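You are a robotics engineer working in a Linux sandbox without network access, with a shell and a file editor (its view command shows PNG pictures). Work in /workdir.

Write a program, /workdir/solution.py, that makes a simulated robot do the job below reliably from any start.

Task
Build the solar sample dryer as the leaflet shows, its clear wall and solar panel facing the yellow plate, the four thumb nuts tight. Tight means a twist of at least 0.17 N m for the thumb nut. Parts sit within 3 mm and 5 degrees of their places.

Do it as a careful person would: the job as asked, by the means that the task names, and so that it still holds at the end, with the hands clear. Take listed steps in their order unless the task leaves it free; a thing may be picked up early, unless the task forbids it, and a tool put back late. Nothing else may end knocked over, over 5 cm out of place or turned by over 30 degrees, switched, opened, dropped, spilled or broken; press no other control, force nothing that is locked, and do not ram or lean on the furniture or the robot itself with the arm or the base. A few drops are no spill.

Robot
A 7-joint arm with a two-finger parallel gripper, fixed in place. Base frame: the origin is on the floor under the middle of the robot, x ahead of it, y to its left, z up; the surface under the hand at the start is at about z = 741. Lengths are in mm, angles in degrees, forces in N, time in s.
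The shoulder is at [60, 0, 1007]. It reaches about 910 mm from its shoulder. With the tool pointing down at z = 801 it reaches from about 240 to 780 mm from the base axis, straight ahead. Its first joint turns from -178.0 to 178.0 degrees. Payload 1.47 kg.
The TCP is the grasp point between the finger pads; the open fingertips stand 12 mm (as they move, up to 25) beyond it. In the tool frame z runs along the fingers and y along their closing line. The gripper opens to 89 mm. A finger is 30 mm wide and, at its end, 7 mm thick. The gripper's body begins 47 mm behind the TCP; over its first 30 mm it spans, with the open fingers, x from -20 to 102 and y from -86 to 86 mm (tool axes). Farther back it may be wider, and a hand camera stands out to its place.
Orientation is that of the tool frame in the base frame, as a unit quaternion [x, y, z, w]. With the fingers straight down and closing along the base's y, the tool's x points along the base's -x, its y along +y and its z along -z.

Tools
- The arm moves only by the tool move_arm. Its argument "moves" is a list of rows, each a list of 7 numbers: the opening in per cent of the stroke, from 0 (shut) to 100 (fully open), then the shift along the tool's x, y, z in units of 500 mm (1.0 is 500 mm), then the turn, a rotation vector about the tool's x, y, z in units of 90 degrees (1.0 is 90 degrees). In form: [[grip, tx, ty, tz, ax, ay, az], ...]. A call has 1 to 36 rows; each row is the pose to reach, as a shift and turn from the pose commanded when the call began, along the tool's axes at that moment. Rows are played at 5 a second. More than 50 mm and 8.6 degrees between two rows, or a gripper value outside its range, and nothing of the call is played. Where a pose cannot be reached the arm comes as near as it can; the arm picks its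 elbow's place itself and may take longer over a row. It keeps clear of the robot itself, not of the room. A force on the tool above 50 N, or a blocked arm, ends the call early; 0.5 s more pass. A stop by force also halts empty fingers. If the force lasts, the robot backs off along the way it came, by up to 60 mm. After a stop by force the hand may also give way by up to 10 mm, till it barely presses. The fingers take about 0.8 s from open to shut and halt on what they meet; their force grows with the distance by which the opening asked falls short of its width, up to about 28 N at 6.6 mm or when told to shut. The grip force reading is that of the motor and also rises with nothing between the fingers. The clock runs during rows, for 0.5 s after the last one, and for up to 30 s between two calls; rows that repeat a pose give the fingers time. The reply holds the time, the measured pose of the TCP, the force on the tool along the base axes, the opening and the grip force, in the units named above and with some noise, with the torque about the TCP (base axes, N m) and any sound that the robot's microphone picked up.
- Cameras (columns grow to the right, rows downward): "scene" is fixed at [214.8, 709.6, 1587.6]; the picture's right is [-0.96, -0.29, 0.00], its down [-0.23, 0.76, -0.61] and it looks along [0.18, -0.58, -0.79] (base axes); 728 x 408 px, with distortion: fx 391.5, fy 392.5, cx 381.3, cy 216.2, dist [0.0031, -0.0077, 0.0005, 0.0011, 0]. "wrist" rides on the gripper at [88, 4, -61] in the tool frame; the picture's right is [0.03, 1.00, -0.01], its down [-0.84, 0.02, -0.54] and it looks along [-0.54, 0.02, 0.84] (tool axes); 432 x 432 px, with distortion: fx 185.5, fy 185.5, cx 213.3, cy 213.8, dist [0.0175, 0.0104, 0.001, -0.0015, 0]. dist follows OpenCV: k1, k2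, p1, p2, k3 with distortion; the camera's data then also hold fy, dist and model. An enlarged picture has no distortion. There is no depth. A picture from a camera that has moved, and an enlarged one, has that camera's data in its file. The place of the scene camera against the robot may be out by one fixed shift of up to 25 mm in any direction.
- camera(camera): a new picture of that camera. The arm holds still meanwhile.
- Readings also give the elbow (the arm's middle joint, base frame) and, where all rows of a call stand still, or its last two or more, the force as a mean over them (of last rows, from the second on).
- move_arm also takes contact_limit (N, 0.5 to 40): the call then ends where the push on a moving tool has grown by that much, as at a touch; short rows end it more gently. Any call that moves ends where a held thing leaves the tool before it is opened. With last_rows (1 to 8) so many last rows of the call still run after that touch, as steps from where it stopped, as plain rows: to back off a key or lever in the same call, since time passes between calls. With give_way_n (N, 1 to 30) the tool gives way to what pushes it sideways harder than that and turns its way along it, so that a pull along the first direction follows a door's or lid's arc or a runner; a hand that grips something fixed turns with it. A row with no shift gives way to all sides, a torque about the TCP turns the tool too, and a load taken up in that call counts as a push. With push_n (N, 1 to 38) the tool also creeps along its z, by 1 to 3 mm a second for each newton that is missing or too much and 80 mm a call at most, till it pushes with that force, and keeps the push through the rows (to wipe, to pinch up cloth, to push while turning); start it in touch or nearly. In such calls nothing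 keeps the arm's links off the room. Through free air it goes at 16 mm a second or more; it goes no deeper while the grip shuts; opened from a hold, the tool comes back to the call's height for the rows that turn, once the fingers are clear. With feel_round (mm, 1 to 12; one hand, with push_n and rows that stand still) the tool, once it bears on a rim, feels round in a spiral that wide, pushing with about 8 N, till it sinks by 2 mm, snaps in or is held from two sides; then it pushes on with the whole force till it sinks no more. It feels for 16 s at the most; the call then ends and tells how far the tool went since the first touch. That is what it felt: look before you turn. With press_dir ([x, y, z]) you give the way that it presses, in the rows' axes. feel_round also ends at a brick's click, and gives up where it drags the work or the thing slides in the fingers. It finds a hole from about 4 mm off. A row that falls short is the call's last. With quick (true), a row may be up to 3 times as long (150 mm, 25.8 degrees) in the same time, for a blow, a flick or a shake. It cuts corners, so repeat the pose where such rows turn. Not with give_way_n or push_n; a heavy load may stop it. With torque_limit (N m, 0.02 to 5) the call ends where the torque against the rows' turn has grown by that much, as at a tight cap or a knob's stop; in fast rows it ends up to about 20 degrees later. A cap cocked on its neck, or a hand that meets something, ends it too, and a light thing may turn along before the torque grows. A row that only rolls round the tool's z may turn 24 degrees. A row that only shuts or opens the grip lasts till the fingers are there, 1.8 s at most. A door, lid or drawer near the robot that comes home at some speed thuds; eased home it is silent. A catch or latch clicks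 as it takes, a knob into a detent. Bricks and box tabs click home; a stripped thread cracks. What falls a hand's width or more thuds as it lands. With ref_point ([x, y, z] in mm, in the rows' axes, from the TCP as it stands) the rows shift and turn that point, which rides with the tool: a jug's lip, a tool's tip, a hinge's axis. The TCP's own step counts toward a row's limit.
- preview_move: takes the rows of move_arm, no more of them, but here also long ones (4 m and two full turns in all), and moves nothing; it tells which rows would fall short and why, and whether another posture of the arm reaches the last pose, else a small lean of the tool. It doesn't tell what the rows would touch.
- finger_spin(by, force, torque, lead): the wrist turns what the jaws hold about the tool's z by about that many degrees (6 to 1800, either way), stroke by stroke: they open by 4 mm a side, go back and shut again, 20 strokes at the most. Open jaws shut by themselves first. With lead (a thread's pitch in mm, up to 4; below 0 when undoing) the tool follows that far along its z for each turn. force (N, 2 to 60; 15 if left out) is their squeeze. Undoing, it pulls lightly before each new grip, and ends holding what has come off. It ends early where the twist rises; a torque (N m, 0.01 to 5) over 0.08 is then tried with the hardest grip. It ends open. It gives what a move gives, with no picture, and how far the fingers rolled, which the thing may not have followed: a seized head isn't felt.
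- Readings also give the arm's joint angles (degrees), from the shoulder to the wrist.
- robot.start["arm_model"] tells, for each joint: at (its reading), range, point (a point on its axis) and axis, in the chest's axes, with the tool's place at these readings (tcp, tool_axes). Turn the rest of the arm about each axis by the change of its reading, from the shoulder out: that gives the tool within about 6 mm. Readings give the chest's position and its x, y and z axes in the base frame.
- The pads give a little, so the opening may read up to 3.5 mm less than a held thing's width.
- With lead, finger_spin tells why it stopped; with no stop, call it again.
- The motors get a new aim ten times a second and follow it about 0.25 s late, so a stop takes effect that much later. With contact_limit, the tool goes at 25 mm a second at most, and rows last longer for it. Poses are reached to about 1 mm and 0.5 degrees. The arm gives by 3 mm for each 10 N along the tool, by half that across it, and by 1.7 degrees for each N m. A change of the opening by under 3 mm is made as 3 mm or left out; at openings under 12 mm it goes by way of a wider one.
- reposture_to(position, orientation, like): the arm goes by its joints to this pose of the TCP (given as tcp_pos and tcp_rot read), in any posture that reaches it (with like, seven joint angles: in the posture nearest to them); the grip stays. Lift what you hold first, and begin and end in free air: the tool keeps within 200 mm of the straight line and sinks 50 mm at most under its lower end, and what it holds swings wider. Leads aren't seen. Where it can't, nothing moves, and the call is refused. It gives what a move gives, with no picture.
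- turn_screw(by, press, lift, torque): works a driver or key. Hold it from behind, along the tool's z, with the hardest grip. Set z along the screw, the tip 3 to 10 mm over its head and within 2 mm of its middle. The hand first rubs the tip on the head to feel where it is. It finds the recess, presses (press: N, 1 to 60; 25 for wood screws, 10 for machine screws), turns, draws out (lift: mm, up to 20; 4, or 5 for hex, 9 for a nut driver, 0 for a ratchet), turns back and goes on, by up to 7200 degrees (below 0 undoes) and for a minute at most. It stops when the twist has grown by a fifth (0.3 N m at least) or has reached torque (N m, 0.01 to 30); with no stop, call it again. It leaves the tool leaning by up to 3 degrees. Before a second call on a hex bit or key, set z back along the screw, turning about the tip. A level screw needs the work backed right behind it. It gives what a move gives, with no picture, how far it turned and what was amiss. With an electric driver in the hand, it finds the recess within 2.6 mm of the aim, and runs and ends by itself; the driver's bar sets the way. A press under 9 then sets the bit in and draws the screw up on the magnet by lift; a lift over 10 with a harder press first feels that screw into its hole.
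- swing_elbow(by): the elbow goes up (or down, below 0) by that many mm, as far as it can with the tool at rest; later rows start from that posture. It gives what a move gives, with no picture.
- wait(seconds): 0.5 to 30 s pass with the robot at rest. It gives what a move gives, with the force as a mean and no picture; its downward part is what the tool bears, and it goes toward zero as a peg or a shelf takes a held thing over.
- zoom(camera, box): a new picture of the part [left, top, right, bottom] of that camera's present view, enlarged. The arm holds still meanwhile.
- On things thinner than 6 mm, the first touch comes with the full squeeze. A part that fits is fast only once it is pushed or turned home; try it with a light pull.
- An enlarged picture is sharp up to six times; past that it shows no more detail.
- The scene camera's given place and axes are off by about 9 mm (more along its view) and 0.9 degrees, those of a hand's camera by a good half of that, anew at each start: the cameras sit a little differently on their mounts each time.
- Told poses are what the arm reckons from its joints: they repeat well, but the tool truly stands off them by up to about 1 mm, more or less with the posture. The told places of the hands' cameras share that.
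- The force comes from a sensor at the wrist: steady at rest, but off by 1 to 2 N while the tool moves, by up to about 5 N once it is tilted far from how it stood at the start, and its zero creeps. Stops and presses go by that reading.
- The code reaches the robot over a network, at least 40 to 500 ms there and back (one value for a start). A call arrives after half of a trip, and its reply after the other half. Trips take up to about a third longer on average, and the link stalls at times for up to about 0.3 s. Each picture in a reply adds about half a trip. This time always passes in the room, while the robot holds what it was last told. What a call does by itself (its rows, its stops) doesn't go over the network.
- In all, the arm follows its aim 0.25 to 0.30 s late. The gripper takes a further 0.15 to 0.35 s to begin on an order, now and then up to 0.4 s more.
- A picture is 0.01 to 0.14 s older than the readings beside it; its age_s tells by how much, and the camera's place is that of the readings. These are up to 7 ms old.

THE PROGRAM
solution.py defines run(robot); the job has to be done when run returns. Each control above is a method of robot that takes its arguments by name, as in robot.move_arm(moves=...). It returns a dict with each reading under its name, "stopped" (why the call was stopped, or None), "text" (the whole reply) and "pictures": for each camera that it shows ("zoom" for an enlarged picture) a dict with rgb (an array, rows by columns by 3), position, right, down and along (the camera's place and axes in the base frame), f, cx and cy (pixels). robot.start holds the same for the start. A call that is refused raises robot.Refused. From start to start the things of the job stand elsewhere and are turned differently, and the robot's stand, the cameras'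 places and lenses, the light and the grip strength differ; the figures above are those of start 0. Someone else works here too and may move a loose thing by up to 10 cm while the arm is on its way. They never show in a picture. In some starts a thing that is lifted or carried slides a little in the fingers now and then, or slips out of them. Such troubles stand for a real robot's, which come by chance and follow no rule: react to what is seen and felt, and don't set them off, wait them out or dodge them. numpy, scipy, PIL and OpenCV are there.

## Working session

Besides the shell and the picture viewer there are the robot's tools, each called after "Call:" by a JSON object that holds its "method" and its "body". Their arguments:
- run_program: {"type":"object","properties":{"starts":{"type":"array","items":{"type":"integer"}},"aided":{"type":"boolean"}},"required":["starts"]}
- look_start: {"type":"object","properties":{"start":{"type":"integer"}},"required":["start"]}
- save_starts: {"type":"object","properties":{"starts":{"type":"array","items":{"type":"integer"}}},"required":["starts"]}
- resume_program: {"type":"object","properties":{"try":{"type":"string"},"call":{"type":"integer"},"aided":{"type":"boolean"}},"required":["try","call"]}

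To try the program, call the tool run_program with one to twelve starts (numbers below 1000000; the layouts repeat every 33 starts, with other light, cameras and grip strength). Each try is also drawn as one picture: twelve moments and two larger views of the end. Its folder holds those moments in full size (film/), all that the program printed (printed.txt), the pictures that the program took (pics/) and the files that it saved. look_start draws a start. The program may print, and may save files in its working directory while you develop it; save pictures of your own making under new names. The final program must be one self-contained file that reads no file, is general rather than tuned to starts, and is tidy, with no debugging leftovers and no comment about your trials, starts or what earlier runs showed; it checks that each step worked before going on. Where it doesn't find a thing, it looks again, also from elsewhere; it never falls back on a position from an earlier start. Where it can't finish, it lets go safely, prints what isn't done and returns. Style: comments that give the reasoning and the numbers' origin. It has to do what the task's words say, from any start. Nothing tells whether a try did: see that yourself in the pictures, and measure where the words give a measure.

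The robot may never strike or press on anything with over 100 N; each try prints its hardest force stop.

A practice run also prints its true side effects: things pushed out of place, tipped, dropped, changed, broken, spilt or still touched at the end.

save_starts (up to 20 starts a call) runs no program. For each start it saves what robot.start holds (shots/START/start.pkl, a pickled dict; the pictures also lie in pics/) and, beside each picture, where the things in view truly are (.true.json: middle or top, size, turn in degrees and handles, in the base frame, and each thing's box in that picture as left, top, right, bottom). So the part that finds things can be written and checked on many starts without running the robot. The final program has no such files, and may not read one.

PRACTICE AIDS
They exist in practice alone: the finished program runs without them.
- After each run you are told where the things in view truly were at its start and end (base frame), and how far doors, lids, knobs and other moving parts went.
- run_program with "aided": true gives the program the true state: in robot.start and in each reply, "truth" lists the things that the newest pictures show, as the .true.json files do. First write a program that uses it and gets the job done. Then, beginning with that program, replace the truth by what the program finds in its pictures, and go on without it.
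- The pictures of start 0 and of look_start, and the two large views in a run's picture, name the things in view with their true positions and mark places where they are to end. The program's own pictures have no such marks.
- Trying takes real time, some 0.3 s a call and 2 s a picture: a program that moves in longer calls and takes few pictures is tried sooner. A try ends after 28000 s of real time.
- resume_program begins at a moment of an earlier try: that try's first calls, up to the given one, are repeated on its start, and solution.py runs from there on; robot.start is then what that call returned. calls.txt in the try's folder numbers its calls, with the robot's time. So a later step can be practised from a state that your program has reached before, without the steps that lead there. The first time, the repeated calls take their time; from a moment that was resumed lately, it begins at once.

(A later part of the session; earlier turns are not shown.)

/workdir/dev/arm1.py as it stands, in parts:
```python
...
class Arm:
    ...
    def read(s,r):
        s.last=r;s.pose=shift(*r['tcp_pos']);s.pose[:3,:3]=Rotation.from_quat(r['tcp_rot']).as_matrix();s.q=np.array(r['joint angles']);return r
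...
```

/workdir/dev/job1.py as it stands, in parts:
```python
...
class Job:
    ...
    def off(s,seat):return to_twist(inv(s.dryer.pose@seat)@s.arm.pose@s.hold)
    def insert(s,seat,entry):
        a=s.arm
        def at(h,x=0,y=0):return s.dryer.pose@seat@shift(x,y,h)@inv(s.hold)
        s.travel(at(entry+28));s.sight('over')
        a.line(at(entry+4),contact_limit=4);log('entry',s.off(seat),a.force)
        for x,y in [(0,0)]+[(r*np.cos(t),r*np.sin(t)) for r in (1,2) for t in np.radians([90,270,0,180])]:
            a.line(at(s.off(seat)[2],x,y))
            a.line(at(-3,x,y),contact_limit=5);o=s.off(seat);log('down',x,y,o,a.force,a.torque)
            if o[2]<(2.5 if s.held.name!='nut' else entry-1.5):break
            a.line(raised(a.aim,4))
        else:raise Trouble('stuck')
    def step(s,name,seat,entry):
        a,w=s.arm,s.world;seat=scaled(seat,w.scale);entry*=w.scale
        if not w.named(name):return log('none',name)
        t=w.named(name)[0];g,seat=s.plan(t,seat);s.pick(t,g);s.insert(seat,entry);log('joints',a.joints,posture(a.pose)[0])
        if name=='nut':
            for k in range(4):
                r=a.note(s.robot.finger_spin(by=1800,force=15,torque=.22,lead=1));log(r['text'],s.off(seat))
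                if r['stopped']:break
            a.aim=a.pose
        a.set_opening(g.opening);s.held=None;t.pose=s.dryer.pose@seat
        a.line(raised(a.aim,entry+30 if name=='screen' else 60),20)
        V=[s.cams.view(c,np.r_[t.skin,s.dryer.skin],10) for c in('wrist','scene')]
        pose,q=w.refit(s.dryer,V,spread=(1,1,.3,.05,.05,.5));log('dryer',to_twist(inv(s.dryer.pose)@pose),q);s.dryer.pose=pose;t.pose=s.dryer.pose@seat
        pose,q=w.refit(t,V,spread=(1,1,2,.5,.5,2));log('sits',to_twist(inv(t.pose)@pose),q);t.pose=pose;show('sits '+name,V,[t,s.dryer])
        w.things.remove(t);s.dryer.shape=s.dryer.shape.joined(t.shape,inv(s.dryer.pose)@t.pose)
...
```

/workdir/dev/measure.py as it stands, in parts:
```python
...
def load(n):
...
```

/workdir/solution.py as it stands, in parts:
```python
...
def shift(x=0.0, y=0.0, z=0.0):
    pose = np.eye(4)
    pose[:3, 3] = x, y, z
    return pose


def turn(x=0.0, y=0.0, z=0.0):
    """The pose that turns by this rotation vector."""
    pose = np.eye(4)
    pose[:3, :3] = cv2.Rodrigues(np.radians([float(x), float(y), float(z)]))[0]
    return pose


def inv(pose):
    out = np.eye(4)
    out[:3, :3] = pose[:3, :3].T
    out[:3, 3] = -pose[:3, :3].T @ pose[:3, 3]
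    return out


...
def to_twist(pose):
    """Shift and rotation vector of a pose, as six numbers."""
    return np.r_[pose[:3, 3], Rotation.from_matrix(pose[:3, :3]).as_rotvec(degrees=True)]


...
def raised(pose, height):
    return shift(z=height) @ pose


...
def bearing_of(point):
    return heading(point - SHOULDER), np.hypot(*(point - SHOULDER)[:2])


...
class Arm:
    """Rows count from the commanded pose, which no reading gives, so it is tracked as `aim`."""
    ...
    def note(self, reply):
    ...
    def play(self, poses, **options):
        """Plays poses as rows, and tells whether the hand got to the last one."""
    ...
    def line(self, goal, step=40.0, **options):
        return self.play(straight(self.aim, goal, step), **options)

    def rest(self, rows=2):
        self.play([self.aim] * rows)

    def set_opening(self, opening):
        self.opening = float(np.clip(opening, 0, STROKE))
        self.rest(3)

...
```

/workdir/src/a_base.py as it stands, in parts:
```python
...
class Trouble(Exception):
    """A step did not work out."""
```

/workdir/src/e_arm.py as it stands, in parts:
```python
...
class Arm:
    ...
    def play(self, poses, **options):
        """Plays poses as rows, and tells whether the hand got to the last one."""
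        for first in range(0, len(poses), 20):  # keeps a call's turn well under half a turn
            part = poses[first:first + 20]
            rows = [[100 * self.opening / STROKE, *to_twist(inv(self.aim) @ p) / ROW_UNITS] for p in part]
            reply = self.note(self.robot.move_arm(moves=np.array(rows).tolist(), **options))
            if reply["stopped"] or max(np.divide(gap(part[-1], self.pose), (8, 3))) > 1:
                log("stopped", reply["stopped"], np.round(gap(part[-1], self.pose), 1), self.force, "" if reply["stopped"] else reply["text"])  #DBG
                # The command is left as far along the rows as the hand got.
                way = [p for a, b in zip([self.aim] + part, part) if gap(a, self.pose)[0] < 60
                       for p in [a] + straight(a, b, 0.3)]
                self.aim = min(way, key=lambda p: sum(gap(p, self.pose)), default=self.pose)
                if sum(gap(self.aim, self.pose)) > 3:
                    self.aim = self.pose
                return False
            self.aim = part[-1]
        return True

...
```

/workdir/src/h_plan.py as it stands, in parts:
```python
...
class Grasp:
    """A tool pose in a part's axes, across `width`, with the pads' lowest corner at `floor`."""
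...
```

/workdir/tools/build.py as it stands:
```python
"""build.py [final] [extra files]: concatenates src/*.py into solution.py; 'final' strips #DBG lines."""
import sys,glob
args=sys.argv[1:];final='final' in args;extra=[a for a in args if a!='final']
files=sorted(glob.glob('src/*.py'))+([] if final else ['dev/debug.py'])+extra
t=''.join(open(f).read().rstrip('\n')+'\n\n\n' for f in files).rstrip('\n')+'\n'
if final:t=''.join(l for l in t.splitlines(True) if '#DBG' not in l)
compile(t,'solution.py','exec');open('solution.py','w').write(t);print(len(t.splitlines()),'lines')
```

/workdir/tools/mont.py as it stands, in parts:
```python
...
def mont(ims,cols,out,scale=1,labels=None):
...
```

View /workdir/v/a.png

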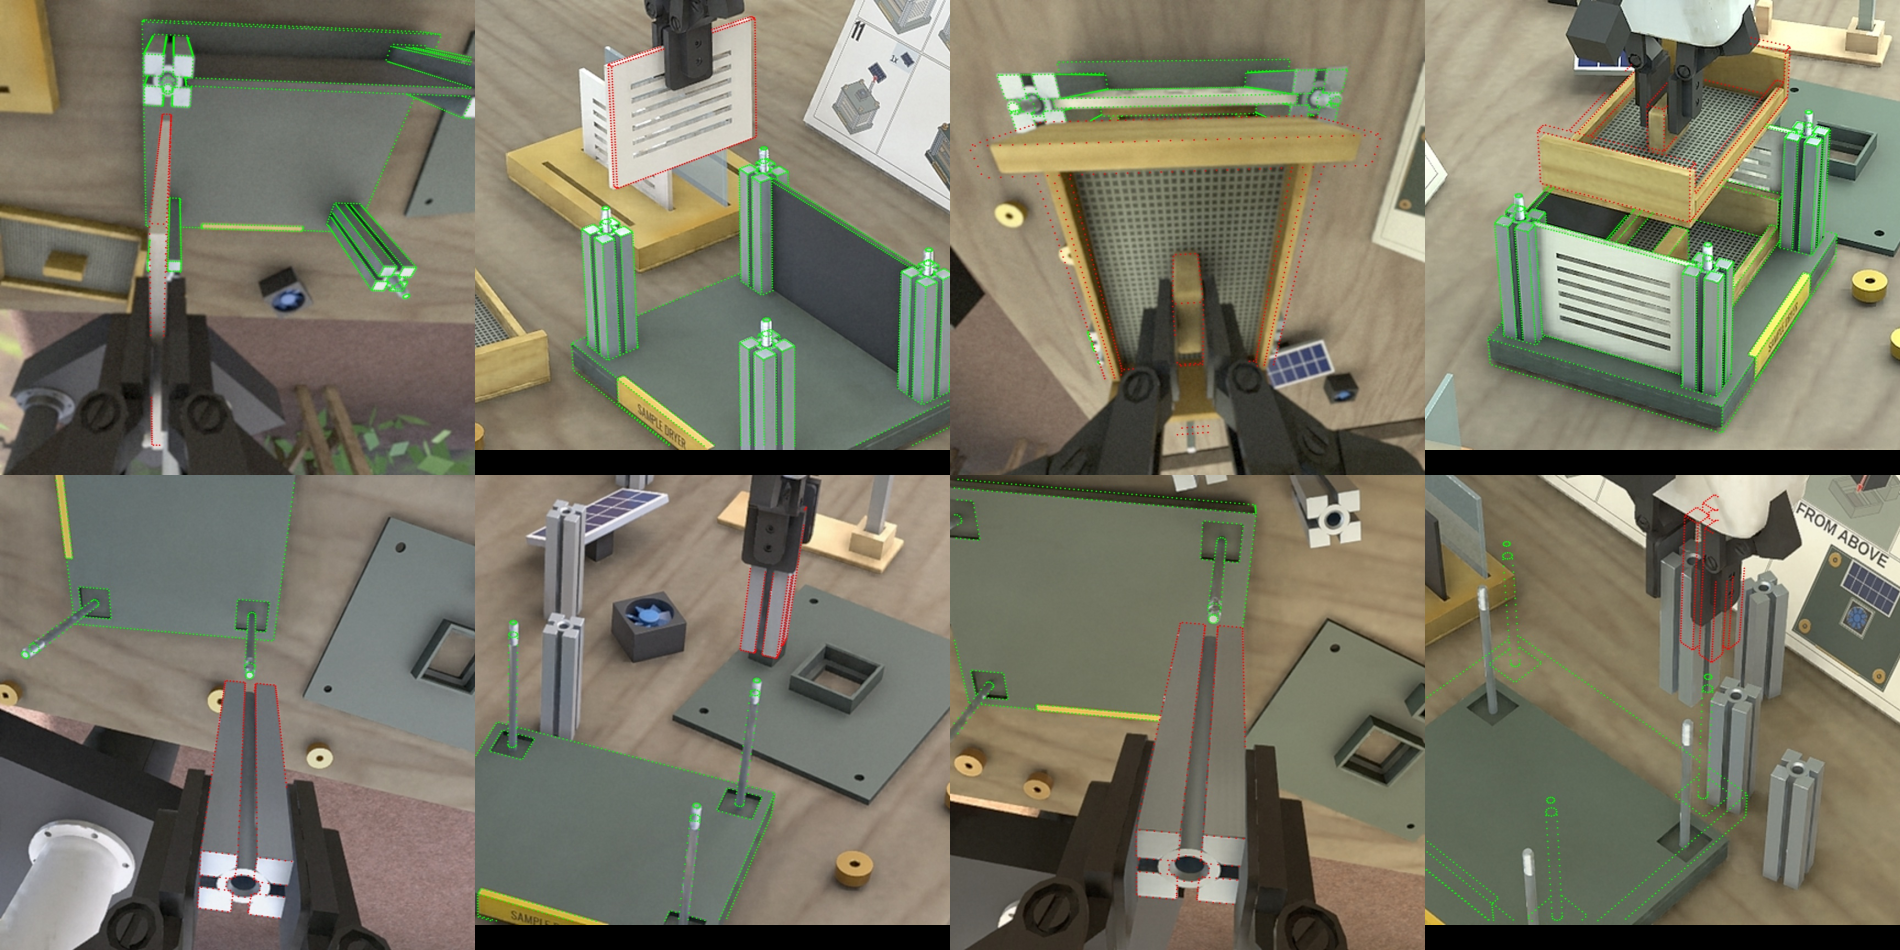

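```bash
cd /workdir && for n in 1 5 6 10 12 13; do echo "== $n"; awk '/plan black/{exit} /down|sits/{print}' runs/010_start$n/printed.txt | tr -d '[]' | awk '{if($2=="down")printf "(%s,%s: %.1f %.1f z%.1f F %s %s) ",$3,$4,$5,$6,$7,$11,$12; else printf "SITS %s %s yaw %s\n",$3,$4,$8}'; echo; done; grep -h "scene\|cal" runs/010_start13/printed.txt
```

```text
== 1
(0,0: 0.5 -0.5 z0.1 F 0. 0.1) SITS 0.3 0.16 yaw 0.15

== 5
(0,0: -0.2 0.3 z4.4 F -0.4 -0.1) (0.0,1.0: 0.2 0.1 z4.3 F -1. 0.1) (-0.0,-1.0: -0.5 -0.3 z-0.2 F 0.3 -1.1) SITS 0.46 -0.05 yaw 0.17
(0,0: 0.6 -0.3 z-0.5 F -0.1 -0.5) SITS 0.35 0.04 yaw -0.05
(0,0: -0.1 0.2 z-0.4 F -0.5 -0.2) SITS 0.14 0.21 yaw 0.12
(0,0: 0.1 0.5 z3.7 F 0.1 0.) (0.0,1.0: 0.2 1.0 z4.0 F 0.1 -0.5) (-0.0,-1.0: 0.2 -0.4 z-0.5 F -0.1 -0.2) SITS -0.35 -0.54 yaw -0.02

== 6
(0,0: -0.1 0.1 z4.6 F -0.6 0.2) (0.0,1.0: 0.2 0.4 z4.8 F -0.2 0.6) (-0.0,-1.0: -0.2 0.2 z4.7 F -0.9 0.6) (1.0,0.0: 0.4 -0.5 z-0.2 F -0.2 0.1) SITS -0.13 0.1 yaw -0.17
(0,0: 0.4 0.1 z0.2 F -0.4 0.) SITS 0.09 -0.22 yaw 0.11
(0,0: 0.1 -0.0 z-0.8 F -0.2 0.) SITS 0.3 -0.29 yaw 0.09
(0,0: 0.0 0.1 z3.7 F -0.2 -0.1) (0.0,1.0: 0.1 1.2 z4.0 F -0.4 -0.1) (-0.0,-1.0: 0.1 -0.1 z4.2 F -0.8 0.5) (1.0,0.0: 0.5 0.5 z3.9 F -0.8 0.1) (-1.0,0.0: 0.1 0.2 z3.5 F 0.1 0.) (0.0,2.0: -0.2 1.3 z3.9 F -0.6 -2.6) (-0.0,-2.0: -0.0 -0.1 z3.6 F -2. 2.1) (2.0,0.0: 0.7 0.1 z-1.2 F -3. -0.5) SITS -0.03 -0.13 yaw -0.38

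== 10
(0,0: 0.3 0.3 z-0.3 F -0.2 -0.4) SITS -0.08 0.01 yaw -0.38
(0,0: -0.1 -0.0 z-0.5 F 0.2 0.) SITS -0.38 -0.11 yaw -0.12
(0,0: -0.4 0.3 z-0.4 F -0.3 0.1) SITS 0.21 -0.47 yaw -0.14
(0,0: -0.3 -0.0 z-0.0 F 0.2 0.3) SITS 0.46 -0.05 yaw -0.21

== 12
(0,0: -0.1 -0.2 z4.2 F -0.4 -0.1) (0.0,1.0: -0.8 0.1 z4.6 F 0.3 0.4) (-0.0,-1.0: -0.2 -0.7 z4.5 F -0.8 0.) (1.0,0.0: 0.2 -0.7 z4.4 F -0.3 0.) (-1.0,0.0: -0.9 0.6 z4.4 F -0.3 0.5) (0.0,2.0: -0.8 0.8 z4.4 F 0.2 0.5) (-0.0,-2.0: -0.1 0.2 z4.1 F -2. -1.8) (2.0,0.0: 0.4 0.2 z4.1 F 0.6 -2.5) (-2.0,0.0: -0.9 0.6 z4.0 F -2.5 1.8) 
== 13
(0,0: 0.6 0.7 z4.8 F -0.3 0.2) (0.0,1.0: 0.3 0.9 z4.6 F -0.6 -0.1) (-0.0,-1.0: 0.2 0.2 z4.6 F 1.6 0.8) (1.0,0.0: 0.7 0.3 z4.5 F -0.2 0.5) (-1.0,0.0: 0.1 -0.0 z4.4 F -0.6 -1.2) (0.0,2.0: 0.0 1.2 z4.1 F -1.3 -0.8) (-0.0,-2.0: 0.1 0.7 z4.1 F 2.9 -0.7) (2.0,0.0: 0.8 0.4 z4.1 F -0.1 1.2) (-2.0,0.0: 0.1 0.2 z4.1 F 0.4 -2.6) 
  50.7 cal [  2.78  -1.57 -16.55   0.04  -0.02  -0.19  -0.58  -0.24   0.9   -0.05  -0.  ] 0.72 0.97 735.9
  56.1 scene 0.0
```

```bash
cd /workdir && sed -n 41,46p runs/010_start12/calls.txt | cut -c1-150; sed -n 41,46p runs/010_start13/calls.txt | cut -c1-100; cat src/[a-e]_*.py dev/debug.py > solution.py; cat >> solution.py <<'E'
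def run(robot):
    a=Arm(robot);a.opening=0;P=a.pose.copy()
    for k in range(4):
        r=a.note(robot.move_arm(moves=[[0,0,0,0,0,0,0]]*2,push_n=4,feel_round=2));print(r['text'][:330] if k==0 else r['stopped'],r['time'],to_twist(inv(P)@a.pose),a.force)
        a.aim=a.pose;a.line(raised(P,8));a.note(robot.move_arm(moves=[[0,0,0,.032,0,0,0]],contact_limit=2));print('again',a.reply['time'],to_twist(inv(P)@a.pose))
E
```

```text
41 71.2 s zoom
42 71.3 s zoom
43 73.2 s move_arm
44 74.0 s move_arm
45 79.3 s move_arm
46 80.1 s move_arm
41 76.3 s zoom
42 78.4 s move_arm
43 79.5 s move_arm
44 85.1 s move_arm
45 86.2 s move_arm
46 87.2 s move_arm
```

Call:
{"method": "resume_program", "body": {"try": "010_start12", "call": 45}}

```text
start 12: the program ran to its end; ended at 134 s after 12 calls; force stops 0; side effects: sd post0 is still touched; picture: runs/011_start12/film.png
truly, at the start (base frame, mm): dryer base middle [471.0, 56.0, 794.0], turned -157.0 degrees; grooved post middle [611.0, -235.0, 778.0], turned 46.0 degrees; grooved post middle [750.0, -294.0, 778.0], turned 10.0 degrees; grooved post middle [667.0, -121.0, 778.0], turned -157.0 degrees; grooved post middle [574.0, -21.0, 778.0], turned -152.0 degrees; louvred wall middle [438.0, 315.0, 779.0], turned -76.0 degrees; louvred wall middle [471.0, 324.0, 779.0], turned -76.0 degrees; clear wall middle [504.0, 332.0, 779.0], turned -76.0 degrees; black wall middle [537.0, 341.0, 779.0], turned -76.0 degrees; drying screen middle [335.0, 258.0, 752.0], turned 103.0 degrees; drying screen middle [380.0, 507.0, 752.0], turned -30.0 degrees; dryer roof middle [464.0, -191.0, 746.0], turned -81.0 degrees; dryer fan middle [598.0, -140.0, 747.0], turned 65.0 degrees; square mast middle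 [550.0, -348.0, 775.0], turned -76.0 degrees; solar panel middle [704.0, -197.0, 755.0], turned 86.0 degrees; thumb nut middle [339.0, -46.0, 740.0], turned 113.0 degrees
truly, at the end (base frame, mm): dryer base middle [470.0, 54.0, 794.0], turned -157.0 degrees; grooved post middle [421.0, -32.0, 804.0], turned 113.0 degrees; grooved post middle [750.0, -294.0, 778.0], turned 10.0 degrees; grooved post middle [667.0, -121.0, 778.0], turned -157.0 degrees; grooved post middle [574.0, -21.0, 778.0], turned -152.0 degrees; louvred wall middle [438.0, 315.0, 779.0], turned -76.0 degrees; louvred wall middle [471.0, 324.0, 779.0], turned -76.0 degrees; clear wall middle [504.0, 332.0, 779.0], turned -76.0 degrees; black wall middle [537.0, 341.0, 779.0], turned -76.0 degrees; drying screen middle [335.0, 258.0, 752.0], turned 103.0 degrees; drying screen middle [380.0, 507.0, 752.0], turned -30.0 degrees; dryer roof middle [464.0, -191.0, 746.0], turned -81.0 degrees; dryer fan middle [598.0, -140.0, 747.0], turned 65.0 degrees; square mast middle [550.0, -348.0, 775.0], turned -76.0 degrees; solar panel middle [704.0, -197.0, 755.0], turned 86.0 degrees; thumb nut middle [339.0, -46.0, 740.0], turned 113.0 degrees
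time: 96.9
tcp_pos: [418.1, -31.7, 838.2]
tcp_rot: [0.98, 0.199, 0.002, -0.002]
contact_force: [0.0, -0.5, 3.1]
mean force: [-0.43, -0.25, 3.28]
ft_torque: [-0.09, 0.01, -0.02]
gripper_width: 22.4
grip_force: 27.6
joint angles: [-11.0, -8.5, 5.9, 149.9, 2.0, 38.4, -29.7]
elbow: [69.0, 4.0, 1304.0]
joints allow a turn about the t 96.9 [-4.11 -1.33  4.3   0.4   0.32  0.11] [-0.43 -0.25  3.28]
again 98.8 [-2.16 -0.79 -4.6   0.58 -0.    1.28]
stopped in row 2: it sank and bears again, or is held from two sides; the commanded pose is now the measured one 107.7 [-2.58 -0.58  4.4  -0.16 -0.38  0.34] [-0.77 -0.31  3.01]
again 109.5 [-1.79  0.13 -6.   -0.   -0.    0.34]
stopped in row 2: it sank and bears again, or is held from two sides; the commanded pose is now the measured one 120.0 [-2.7  -0.3   4.3   0.09 -0.45  0.47] [-0.96 -0.57  3.02]
again 121.9 [-2.12 -0.12 -5.8   0.02 -0.11  0.11]
stopped in row 2: it sank and bears again, or is held from two sides; the commanded pose is now the measured one 131.9 [-2.21  0.34  4.5   0.21 -1.01  0.58] [-1.27 -1.1   3.04]
again 133.9 [-1.79  0.13 -5.5   0.18 -0.31  0.47]
```

```bash
cd /workdir && cat src/[a-e]_*.py dev/debug.py > solution.py; cat >> solution.py <<'E'
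def log(*a):pass
def run(robot):
    a=Arm(robot);a.opening=0;P=a.pose.copy();rng=np.random.default_rng(0);C=P.copy()
    def d():return to_twist(inv(P)@a.pose)
    n=0
    for k in range(30):
        a.line(raised(C,12));o=rng.normal(size=2)*.5;Q=C@shift(*o)
        a.line(raised(Q,-8),contact_limit=2)
        if d()[2]>3:print('direct',o,d()[:3]);continue
        m='BCDA'[n%4];n+=1;t0=a.reply['time'];z=d()[2];T=Q@shift(z=z);s=d()[:3]
        for i,r in enumerate((.8,1.2,1.6,2,1.2,1.6)):
            if m=='A':a.note(robot.move_arm(moves=[[0,0,0,0,0,0,0]]*2,push_n=3,feel_round=1));a.aim=a.pose
            if m=='B':a.play([T@shift(r*np.cos(t),r*np.sin(t),1.2) for t in np.arange(9)*np.pi/4]+[T@shift(z=1.2)])
            if m=='C':a.play([T@shift(1.3*r*np.cos(t),1.3*r*np.sin(t),1.2) for t in i+np.repeat(np.arange(5)*np.pi*.8,2)]+[T@shift(z=1.2)])
            if m=='D':a.play([T@shift(z=1.2)@turn(.8*r*np.cos(t),.8*r*np.sin(t)) for t in np.arange(9)*np.pi/4]+[T@shift(z=1.2)])
            f=a.force
            if m!='A':a.line(raised(Q,-8),contact_limit=2)
            if d()[2]>3 or m=='A':break
        print(m,i,round(a.reply['time']-t0,1),s,f,d()[:3])
        if d()[2]>3:C=P@shift(*(d()[:2]+to_twist(inv(P)@C)[:2])/2)
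    print(' '*3000)
E
```

```text
(no output)
```

Call:
{"method": "resume_program", "body": {"try": "010_start12", "call": 45}}

```text
start 12: the program ran to its end; ended at 282 s after 110 calls; force stops 0; side effects: sd post0 is still touched; picture: runs/012_start12/film.png
truly, at the start (base frame, mm): dryer base middle [471.0, 56.0, 794.0], turned -157.0 degrees; grooved post middle [611.0, -235.0, 778.0], turned 46.0 degrees; grooved post middle [750.0, -294.0, 778.0], turned 10.0 degrees; grooved post middle [667.0, -121.0, 778.0], turned -157.0 degrees; grooved post middle [574.0, -21.0, 778.0], turned -152.0 degrees; louvred wall middle [438.0, 315.0, 779.0], turned -76.0 degrees; louvred wall middle [471.0, 324.0, 779.0], turned -76.0 degrees; clear wall middle [504.0, 332.0, 779.0], turned -76.0 degrees; black wall middle [537.0, 341.0, 779.0], turned -76.0 degrees; drying screen middle [335.0, 258.0, 752.0], turned 103.0 degrees; drying screen middle [380.0, 507.0, 752.0], turned -30.0 degrees; dryer roof middle [464.0, -191.0, 746.0], turned -81.0 degrees; dryer fan middle [598.0, -140.0, 747.0], turned 65.0 degrees; square mast middle [550.0, -348.0, 775.0], turned -76.0 degrees; solar panel middle [704.0, -197.0, 755.0], turned 86.0 degrees; thumb nut middle [339.0, -46.0, 740.0], turned 113.0 degrees
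truly, at the end (base frame, mm): dryer base middle [471.0, 56.0, 794.0], turned -157.0 degrees; grooved post middle [420.0, -32.0, 799.0], turned 113.0 degrees; grooved post middle [750.0, -294.0, 778.0], turned 10.0 degrees; grooved post middle [667.0, -121.0, 778.0], turned -157.0 degrees; grooved post middle [574.0, -21.0, 778.0], turned -152.0 degrees; louvred wall middle [438.0, 315.0, 779.0], turned -76.0 degrees; louvred wall middle [471.0, 324.0, 779.0], turned -76.0 degrees; clear wall middle [504.0, 332.0, 779.0], turned -76.0 degrees; black wall middle [537.0, 341.0, 779.0], turned -76.0 degrees; drying screen middle [335.0, 258.0, 752.0], turned 103.0 degrees; drying screen middle [380.0, 507.0, 752.0], turned -30.0 degrees; dryer roof middle [464.0, -191.0, 746.0], turned -81.0 degrees; dryer fan middle [598.0, -140.0, 747.0], turned 65.0 degrees; square mast middle [550.0, -348.0, 775.0], turned -76.0 degrees; solar panel middle [704.0, -197.0, 755.0], turned 86.0 degrees; thumb nut middle [339.0, -46.0, 740.0], turned 113.0 degrees
```

```bash
cd /workdir && tr -s ' ' < runs/012_start12/printed.txt
```

```text
direct [ 0.06 -0.07] [-0.05 -0.15 4.4 ]
direct [0.32 0.05] [0.06 0.11 4.3 ]
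direct [-0.27 0.18] [-0.25 0.31 4.6 ]
B 0 3.8 [ 0.3 -0.2 0.5] [-0.5 0.1 -0.7] [0.57 0.44 4.6 ]
direct [-0.35 -0.63] [-0.42 -0.31 4.8 ]
direct [-0.31 0.02] [-0.14 -0.19 5. ]
C 5 23.8 [-0.46 -0.18 -3.6 ] [ 0.5 0.7 -0.3] [-0.96 0.46 0.9 ]
direct [-0.62 -0.37] [-0.4 -0.09 5.7 ]
direct [-0.27 -0.16] [-0.03 0.07 5.8 ]
direct [0.21 0.52] [-0.28 0.4 5.7 ]
direct [-0.06 0.68] [-0.15 0.34 6. ]
D 0 3.8 [-0.17 0.14 1.8 ] [-0.1 -0.1 -0.4] [-0.09 0.7 6.2 ]
A 0 17.2 [-0.16 0.36 1.8 ] [-0.4 -0.83 2.55] [-0.26 -0.68 6.2 ]
B 5 22.5 [-0.57 -1.2 -5.2 ] [-1.2 -2.2 -1.2] [-0.56 -1.74 -3.61]
C 5 25.6 [ -0.52 -1.05 -11.1 ] [ 0.2 -0.6 -0.2] [-0.1 -0.77 -6.8 ]
D 0 4.0 [ 0.08 -0.96 2.5 ] [ 0.4 -1.2 0. ] [-0.09 -0.83 7.2 ]
A 0 18.4 [ -0.12 -0.98 -11.2 ] [-0.48 -1.01 2.18] [-1.36 -0.39 7.4 ]
direct [0.11 0.18] [-0.93 -0.63 3.1 ]
B 2 10.8 [-0.71 -0.64 2.8 ] [ 0.1 0.7 -0.1] [-1.02 -0.68 6.8 ]
direct [0.39 0.75] [-0.69 -0.42 3.2 ]
direct [-0.63 0.76] [-0.92 -0.4 3.3 ]
direct [0.67 0.39] [-0.6 -0.38 3.3 ]
direct [ 0.13 -0.16] [-0.73 -0.33 3.6 ]
direct [0.73 0.98] [-0.4 -0.08 3.5 ]
direct [0.9 0.66] [-0.36 -0.17 3.8 ]
direct [ 0.18 -0.6 ] [-0.52 -0.57 4.4 ]
direct [-0. 0.33] [-0.86 -0.28 4. ]
direct [-0.64 0.2 ] [-1.03 -0.13 3.8 ]
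direct [0.21 0.35] [-0.44 0.01 4.2 ]
direct [-0.59 -0.33] [-1.06 -0.58 4.2 ]
 
```

```bash
cd /workdir && python - <<'E'
p='dev/job1.py';t=open(p).read()
a=t.index("        for x,y in [(0,0)]");b=t.index("    def step(")
t=t[:a]+'''        post=s.held.name=='post'
        for k in range(8):
            h=s.off(seat)[2];hs=[]
            while h>-2:
                h-=max(1.2,min([30]+[h-g-3 for g in (entry,5*post,0) if h>g-2]));hs.append(h)
            a.play([at(h) for h in hs],contact_limit=3.5);o=s.off(seat);log('down',o,a.force,a.torque)
            if o[2]<(2.2 if s.held.name!='nut' else entry-1.5):break
            r=.9+.2*k;T=at(o[2]-1.2)
            a.play([T@(turn(.8*r*np.cos(t),.8*r*np.sin(t)) if post else shift(r*np.cos(t),r*np.sin(t))) for t in np.arange(9)*np.pi/4]+[T]);log('rubbed',a.force)
        else:raise Trouble('stuck')
'''+t[b:]
t=t.replace("log(r['text'],s.off(seat))","log(r['text'][300:],r['ft_torque'],s.off(seat),[k for k in r])")
open(p,'w').write(t)
p='src/e_arm.py';t=open(p).read()
t=t.replace('''                log("stopped", reply["stopped"],''','''                if "as much as was asked" not in (reply["stopped"] or ""): log("stopped", reply["stopped"],''')
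open(p,'w').write(t)
E
python tools/build.py dev/job1.py
```

```text
976 lines
```

Call:
{"method": "run_program", "body": {"starts": [0], "aided": true}}

```text
start 0: the program ran to its end; ended at 576 s after 300 calls; force stops 0; side effects: sd mast is still touched; picture: runs/013_start0/film.png
truly, at the start (base frame, mm): dryer base middle [445.0, -73.0, 804.0], turned -90.0 degrees; grooved post middle [285.0, -177.0, 787.0], turned 171.0 degrees; grooved post middle [433.0, -547.0, 787.0], turned 27.0 degrees; grooved post middle [508.0, -237.0, 787.0], turned 141.0 degrees; grooved post middle [293.0, -122.0, 787.0], turned -175.0 degrees; louvred wall middle [505.0, 177.0, 788.0], turned -95.0 degrees; louvred wall middle [539.0, 174.0, 788.0], turned -95.0 degrees; clear wall middle [574.0, 171.0, 788.0], turned -95.0 degrees; black wall middle [609.0, 168.0, 788.0], turned -95.0 degrees; drying screen middle [366.0, 176.0, 760.0], turned -103.0 degrees; drying screen middle [455.0, 451.0, 760.0], turned -126.0 degrees; dryer roof middle [340.0, -344.0, 754.0], turned 179.0 degrees; dryer fan middle [600.0, -71.0, 755.0], turned -162.0 degrees; square mast middle [389.0, -485.0, 783.0], turned -95.0 degrees; solar panel middle [517.0, -453.0, 763.0], turned -174.0 degrees; thumb nut middle [457.0, 137.0, 748.0], turned 68.0 degrees
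truly, at the end (base frame, mm): dryer base middle [443.0, -73.0, 804.0], turned -90.0 degrees; grooved post middle [506.0, -156.0, 804.0], turned 178.0 degrees; grooved post middle [507.0, 9.0, 804.0], turned 92.0 degrees; grooved post middle [380.0, 9.0, 804.0], turned -180.0 degrees; grooved post middle [380.0, -155.0, 804.0], turned 180.0 degrees; louvred wall middle [442.0, 9.0, 805.0], turned 180.0 degrees; clear wall middle [381.0, -72.0, 805.0], turned 90.0 degrees; black wall middle [506.0, -73.0, 805.0], turned 90.0 degrees; dryer roof middle [444.0, -73.0, 862.0], turned -90.0 degrees; dryer fan middle [444.0, -73.0, 869.0], turned 180.0 degrees; square mast middle [501.0, -73.0, 892.0], turned 0.0 degrees; solar panel middle [517.0, -453.0, 763.0], turned -174.0 degrees; thumb nut middle [506.0, -156.0, 865.0], turned -117.0 degrees; thumb nut middle [276.0, 242.0, 748.0], turned 80.0 degrees; thumb nut middle [287.0, 10.0, 748.0], turned 24.0 degrees; thumb nut middle [256.0, -74.0, 748.0], turned 44.0 degrees
```

```bash
cd /workdir && awk '/plan roof/{f=1} f||/rubbed|trouble/' runs/013_start0/printed.txt | grep -v "joints\ \[\|dryer\|look\|lifted" | tr -s ' '
```

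```text
 75.1 rubbed [ 0.4 -0.4 -0.5]
 135.7 rubbed [-0.2 -0.2 -0.3]
 354.8 plan roof 0.35 [-50.86 443.55 771.33 -0. -0. 40.14] [-10.67 391.98 879.7 -0.13 0.11 -11.16]
 361.1 travel off [1.3 0.25] [-33.5 9.4 -17.3 133.7 4.6 37.3 36.6] [-50.79 9.13 0. 133.39 0.14 37.53 39.71]
 367.0 width 50.4 50.53 27.4 [-0.07 -0.06 0.74] [-0.83 0.81 -0.43 -0.01 0.16 0.2 ]
 372.8 hold [ 0.09 -0. -0.34 -0.05 -0.12 -0.07] 0.67
 375.3 entry [-1.05 -1.18 19.95 -0.1 -0.14 0.16] [-0.1 -0.2 -1.7]
 378.2 down [-0.32 -0.06 0.75 0.01 0.09 0.16] [ 0.1 -0.2 -0.6] [ 0.21 -0.09 0. ]
 381.2 sits [-0. -0.18 1.31 -0.16 0.2 0.14] 0.67
 381.2 plan nut 0.69 [ 19.1 422.62 771.93 -1.55 -9.88 -8.9 ] [-19.28 477.37 885.6 4.94 -8.49 30.33]
 394.6 width 23.7 23.62 28.1 [-0.15 -0.05 0.43] [-0.37 -0.24 0.36 0.21 -0.23 0.21]
 400.3 hold [ 0.05 -0.03 -0.46 0.1 -0.12 -0.02] 0.59
 402.8 entry [-0.68 0.24 14.02 -0.02 -0.12 0.22] [-0.1 -0.2 0.1]
 404.8 down [ 0.44 -0.2 6.92 -0.05 -0.23 0.22] [ 0.1 -0.3 1. ] [ 0.02 -0.02 -0.01]
 465.8 ]
chest position: [-0.0, 0.0, 1007.0]
chest axes: [[1.0, 0.0, 0.0], [0.0, 1.0, 0.0], [0.0, 0.0, 1.0]]
fingers rolled: 1030.0
strokes: 7 [0.0, 0.02, -0.01] [ -3.59 0.08 8.6 -17.03 14.02 -128.86] ['stopped', 'text', 'time', 'tcp_pos', 'tcp_rot', 'contact_force', 'mean force', 'ft_torque', 'gripper_width', 'grip_force', 'joint angles', 'elbow', 'chest position', 'chest axes', 'fingers rolled', 'strokes', 'truth', 'pictures']
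 492.8 
chest position: [-0.0, 0.0, 1007.0]
chest axes: [[1.0, 0.0, 0.0], [0.0, 1.0, 0.0], [0.0, 0.0, 1.0]]
fingers rolled: 133.0
strokes: 2
stopped: the grip shut on nothing [0.02, 0.03, 0.0] [ 1.9 -5.32 12.36 -4.03 2.75 -31.69] ['stopped', 'text', 'time', 'tcp_pos', 'tcp_rot', 'contact_force', 'mean force', 'ft_torque', 'gripper_width', 'grip_force', 'joint angles', 'elbow', 'chest position', 'chest axes', 'fingers rolled', 'strokes', 'truth', 'pictures']
 495.8 sits [ 0.26 0.19 0.62 0. -0.03 0. ] 0.24
 495.8 none nut
 495.8 none nut
 495.8 none nut
 495.8 plan fan 0.66 [ -7.49 544.65 780.61 -0. 0. -25.49] [-10.72 390.7 893.25 -0.04 0.1 -10.6 ]
 508.5 width 42.4 42.4 27.5 [ 0.1 -0.34 0.06] [-0.12 0.14 0.09 -0.13 0.06 -0.06]
 512.9 hold [ 0.07 0.01 0.07 0.04 0.16 -0.07] 0.76
 515.6 entry [-0.34 -0.14 17.5 -0.08 0.46 0.17] [ 0.2 -0.3 -0.4]
 518.3 down [-0.03 0.29 1.39 0.04 -0.11 0.17] [ 0.1 -0.4 0.7] [0.06 0.03 0.01]
 521.1 sits [-0.16 0.35 1.48 -0.2 0.04 -0.05] 0.74
 521.1 plan mast 0.34 [-55.85 586.06 818.79 -0. -0. 39.15] [ -9.38 448.36 925.75 -0.17 0.09 -9.31]
 533.8 width 11.5 11.62 27.7 [ 0.2 -0.14 0.26] [ 0.34 -0.25 -0.31 -0.02 -0.02 0.02]
 539.6 hold [ 0.35 -0.06 -0.04 -0.16 -0.1 0.03] 0.78
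 542.4 entry [ 0.14 -0.02 23.47 -0.01 -0.19 -0.03] [ 0.5 -0.2 -0.1]
 545.5 down [ 0.46 -0.16 2.27 -0.01 -0.19 -0.03] [0.3 0. 1. ] [0.03 0.04 0. ]
 548.1 rubbed [ 0.1 -0.7 3.4]
 549.5 down [ 0.26 0.1 2.27 -0.12 -0.19 -0.03] [ 0.4 -0.3 1.2] [0.01 0.06 0. ]
 552.1 rubbed [ 0.6 -0.2 -0.1]
 553.5 down [ 0.46 -0.16 2.27 -0.01 -0.19 -0.03] [ 0.3 -0.1 0.4] [ 0.02 0.05 -0.01]
 556.1 rubbed [ 0.3 -0.2 -0.1]
 557.5 down [ 0.36 0.04 2.27 -0.01 -0.19 -0.03] [ 0.2 -0.3 0.5] [0.05 0.07 0. ]
 560.1 rubbed [ 0.5 0.5 -0.2]
 561.5 down [ 0.46 0.14 2.27 -0.01 -0.19 -0.03] [0.2 0.4 0.3] [ 0.03 0.04 -0.01]
 564.1 rubbed [0.5 0.5 0. ]
 565.5 down [ 0.36 0.04 2.27 -0.01 -0.19 -0.03] [0.4 0.2 0.4] [ 0.03 0.07 -0.01]
 568.1 rubbed [0.7 0.3 0.2]
 569.5 down [ 0.32 -0.26 2.27 -0.01 -0.08 0.09] [-0.1 0. 0.4] [ 0.03 0.02 -0.01]
 572.1 rubbed [0.4 0.4 0.1]
 573.5 down [ 0.66 0.04 2.27 -0.01 -0.19 0.09] [0.7 0.2 0.5] [ 0.02 0.02 -0.02]
 576.1 rubbed [ 0.8 -0.1 -0.3]
 576.1 trouble stuck
 grep: warning: stray \ before white space
```

```bash
cd /workdir && cat > tools/calls.py <<'E'
import pickle
def calls(d):
    f=open(d+'/calls.pkl','rb');o=[]
    while True:
        try:o.append(pickle.load(f))
        except Exception:return o
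E
python - <<'E'
import glob,cv2,sys
sys.path.insert(0,'tools');from mont import mont
from calls import calls
C=calls('runs/013_start0')
for n,k,r in C:
    if n=='finger_spin':print(r['text'][:420]);break
t=0;P=[]
for n,k,r in C:
    t=r.get('time',t)
    if n=='zoom' and (399<t<402 or 494<t<497 or 512<t<515 or 538<t<541):
        im=r['pictures']['zoom']['rgb'][...,::-1];P.append(im if k['camera']=='wrist' else im[:,160:570])
mont(P,4,'v/a.png',1.1)
E
ls -la runs/013_start0/calls.pkl
```

```text
time: 465.8
tcp_pos: [511.3, -157.4, 891.9]
tcp_rot: [0.003, 0.997, 0.063, -0.053]
contact_force: [0.0, 0.0, 0.4]
mean force: [-0.06, -0.12, 0.87]
ft_torque: [0.0, 0.02, -0.01]
gripper_width: 36.0
grip_force: 0.1
joint angles: [0.8, 13.5, -23.5, 112.9, 10.9, 63.6, 152.2]
elbow: [174.9, -18.8, 1281.2]
chest position: [-0.0, 0.0, 1007.0]
chest axes: [[1.0, 0.0, 0.0], [0.0, 1.0, 0.0], [0.0, 0.0, 1.0]]
fingers rolled: 10
-rw-r--r-- 1 agent agent 72698484 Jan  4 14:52 runs/013_start0/calls.pkl
```

View /workdir/v/a.png

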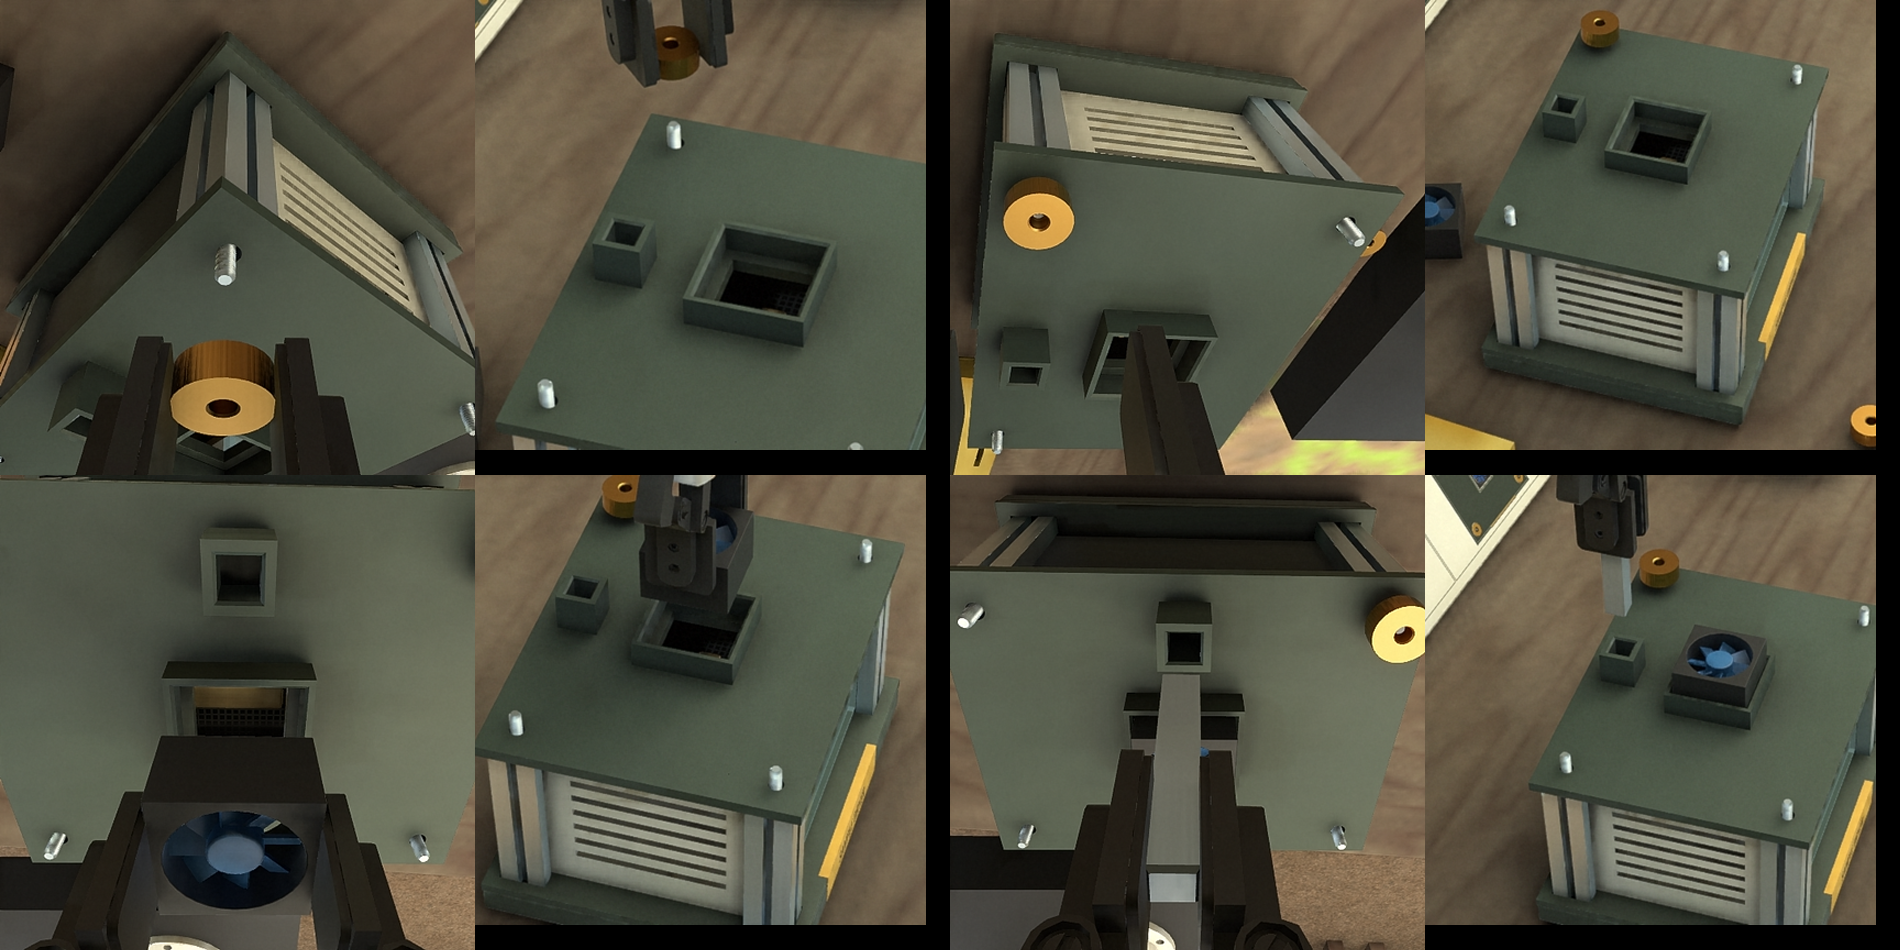

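```bash
cd /workdir && grep -n " 404.8 s" runs/013_start0/calls.txt; cat src/[a-e]_*.py src/h_plan.py dev/debug.py > solution.py; cat >> solution.py <<'E'
def run(robot):
    a=Arm(robot);a.opening=0;s=.968
    g=Grasp(24.4*s,3.5*s,0,10);N=a.pose@inv(g.tool);c=N[:3,3].copy();c[2]=741+118*s;az=bearing_of(c)[0];print(N[:3,3],N[:3,2])
    def about(P,d,dz=0):return shift(*c)@shift(z=dz)@turn(z=d)@shift(*-c)@P
    P=a.aim;a.play([about(P,-d,-.6-d/360) for d in range(8,130,8)],torque_limit=.12);print(a.force,a.torque,a.joints)
    for k in range(16):
        M=shift(*c)@Grasp(24.4*s,3.5*s,az,0 if k%2 else 20).tool
        a.set_opening(34);a.line(about(M,0));a.line(about(M,100));a.set_opening(0);f0=a.force
        ok=a.play([about(M,100-d,-d/360) for d in range(10,201,10)],torque_limit=.12,quick=True)
        print(k,a.reply['time'],ok,a.width,f0,a.force,a.torque,a.joints[6],a.reply.get('sound'))
        if not ok:break
    a.set_opening(34);a.line(M);a.rest(3);print('zero',a.torque);a.set_opening(0)
    for k in range(14):
        a.play([about(M,-.5*k)]*3);print(k,a.torque,a.force,to_twist(inv(M)@a.pose)[5].round(2),a.reply['text'].split('chest axes')[1][55:])
        if a.torque[2]>.4:break
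    a.set_opening(40);a.line(raised(a.aim,60))
    print(' '*3000)
E
```

```text
249:249 404.8 s move_arm
```

Call:
{"method": "resume_program", "body": {"try": "013_start0", "call": 249}}

```text
start 0: the program ran to its end; ended at 588 s after 72 calls; force stops 0; side effects: none; picture: runs/014_start0/film.png
truly, at the start (base frame, mm): dryer base middle [445.0, -73.0, 804.0], turned -90.0 degrees; grooved post middle [285.0, -177.0, 787.0], turned 171.0 degrees; grooved post middle [433.0, -547.0, 787.0], turned 27.0 degrees; grooved post middle [508.0, -237.0, 787.0], turned 141.0 degrees; grooved post middle [293.0, -122.0, 787.0], turned -175.0 degrees; louvred wall middle [505.0, 177.0, 788.0], turned -95.0 degrees; louvred wall middle [539.0, 174.0, 788.0], turned -95.0 degrees; clear wall middle [574.0, 171.0, 788.0], turned -95.0 degrees; black wall middle [609.0, 168.0, 788.0], turned -95.0 degrees; drying screen middle [366.0, 176.0, 760.0], turned -103.0 degrees; drying screen middle [455.0, 451.0, 760.0], turned -126.0 degrees; dryer roof middle [340.0, -344.0, 754.0], turned 179.0 degrees; dryer fan middle [600.0, -71.0, 755.0], turned -162.0 degrees; square mast middle [389.0, -485.0, 783.0], turned -95.0 degrees; solar panel middle [517.0, -453.0, 763.0], turned -174.0 degrees; thumb nut middle [457.0, 137.0, 748.0], turned 68.0 degrees
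truly, at the end (base frame, mm): dryer base middle [440.0, -66.0, 804.0], turned -90.0 degrees; grooved post middle [503.0, -148.0, 804.0], turned 178.0 degrees; grooved post middle [503.0, 16.0, 804.0], turned 92.0 degrees; grooved post middle [377.0, 16.0, 804.0], turned -179.0 degrees; grooved post middle [377.0, -148.0, 804.0], turned 180.0 degrees; louvred wall middle [439.0, 16.0, 805.0], turned -180.0 degrees; clear wall middle [377.0, -66.0, 805.0], turned 90.0 degrees; black wall middle [503.0, -66.0, 805.0], turned 90.0 degrees; drying screen middle [440.0, -66.0, 818.0], turned 90.0 degrees; dryer roof middle [440.0, -67.0, 862.0], turned -90.0 degrees; dryer fan middle [600.0, -71.0, 755.0], turned -162.0 degrees; square mast middle [389.0, -485.0, 783.0], turned -95.0 degrees; solar panel middle [517.0, -453.0, 763.0], turned -174.0 degrees; thumb nut middle [503.0, -148.0, 862.0], turned 89.0 degrees; thumb nut middle [276.0, 242.0, 748.0], turned 80.0 degrees; thumb nut middle [287.0, 10.0, 748.0], turned 24.0 degrees
```

```bash
cd /workdir && tr -s ' ' < runs/014_start0/printed.txt
```

```text
[ 504.82 -149.84 860.98] [ 0.22 -0.25 0.94]
[ 6.6 -9.4 -3.2] [-0.2 -0.11 -0.02] [ -8.1 -1.1 -12.4 134.4 5.2 37.5 153.4]
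0 425.9 True 23.2 [-4.43 0.67 1.34] [-4.9 -3.8 0.1] [0.01 0.04 0.01] 120.8 None
1 442.6 True 21.6 [ 0.73 -0.39 0.33] [3.4 5.9 0.1] [0.22 0.06 0.02] 99.1 None
2 457.7 True 23.7 [ 0.01 -0.29 0.29] [0.3 3.7 0.2] [ 0.15 0. -0.01] 121.1 None
3 472.9 True 21.6 [ 0.74 -0.5 0.27] [3.3 5.7 0. ] [ 0.12 -0.03 0.01] 99.5 None
4 487.9 True 23.7 [-0.38 -0.16 0.48] [0.1 4.2 0.1] [ 0.07 -0.03 0.02] 121.3 None
5 503.4 True 22.1 [ 0.4 -0.43 0.2 ] [1.8 4.8 0.2] [ 0.04 -0.05 0.01] 99.7 None
6 518.8 True 23.2 [ 0.88 -0.5 0.09] [ 1.2 3.3 -0.1] [0.16 0.03 0.01] 121.3 None
7 533.6 True 22.1 [-0.22 -0.08 0.17] [1.5 4.4 0.3] [ 0.07 -0.13 0.02] 99.6 None
8 548.7 True 23.2 [ 0.22 -0.31 1.24] [1.4 3.5 0.2] [0.11 0.03 0.01] 121.3 None
 0.0 stopped stopped in row 15: the torque grew by the amount asked; the commanded pose is now the measured one [ 3.4 56.1] [-0.6 0.4 0.4] 
9 563.1 False 22.1 [ 0.09 -0.12 0.13] [-0.6 0.4 0.4] [ 0.03 0.02 -0.15] 43.6 None
zero [0.02 0.02 0. ]
0 [ 0.07 0.05 -0.02] [1.32 2.56 0.22] -0.56 1.0]]
1 [-0.01 0.14 0.11] [1.8 2.2 0.12] -0.09 1.0]]
2 [0.11 0.13 0.13] [1.83 2.3 0.15] 0.27 1.0]]
3 [0.16 0. 0.11] [1.87 2.36 0.12] 0.97 1.0]]
4 [0.12 0.05 0.11] [1.88 2.43 0.11] 1.42 1.0]]
5 [0. 0.13 0.14] [1.92 2.43 0.12] 2.12 1.0]]
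6 [0.08 0.05 0.08] [1.9 2.49 0.18] 2.36 1.0]]
7 [-0.02 0.15 0.09] [1.95 2.45 0.11] 3.06 1.0]]
8 [-0.02 0.01 0.06] [1.98 2.49 0.08] 3.28 .0001, 1.0]]
9 [-0.05 0. 0.09] [1.96 2.69 0.25] 4.12 1.0]]
10 [0.01 0.06 0.1 ] [1.97 2.76 0.25] 4.23 1.0]]
11 [0.04 0.06 0.07] [1.82 2.63 0.27] 4.93 1.0]]
12 [-0.04 0.02 0.13] [1.82 2.66 0.21] 5.62 .0001, 1.0]]
13 [-0.04 0.12 0.17] [1.79 2.74 0.27] 5.87 1.0]]
 
```

```bash
cd /workdir && tail -4 runs/014_start0/calls.txt; cat src/[a-e]_*.py src/h_plan.py dev/debug.py > solution.py; cat >> solution.py <<'E'
def run(robot):
    a=Arm(robot);a.opening=0;M=a.aim;print(a.width)
    def tq():
        T=[]
        for i in range(4):a.note(robot.wait(seconds=.5));T.append(a.torque[2])
        return np.array(T)
    for k in range(1,12):
        a.play([M@turn(z=4*k)]);t=a.torque[2];T=tq();print(4*k,t,T,a.force,a.width,a.reply['grip_force'])
        if T.mean()>.3:break
    a.set_opening(34);print('open',tq());a.line(M)
    for t in (.2,.3):
        r=a.note(robot.finger_spin(by=90,force=15,torque=t,lead=.7));print(r['time'],r['text'].split('chest axes')[1][55:],to_twist(inv(M)@a.pose))
    a.aim=a.pose;a.set_opening(40);a.line(raised(a.aim,60))
    print(' '*3000)
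E
```

```text
318 584.7 s move_arm
319 585.9 s move_arm
320 587.5 s move_arm
321 588.4 s move_arm
```

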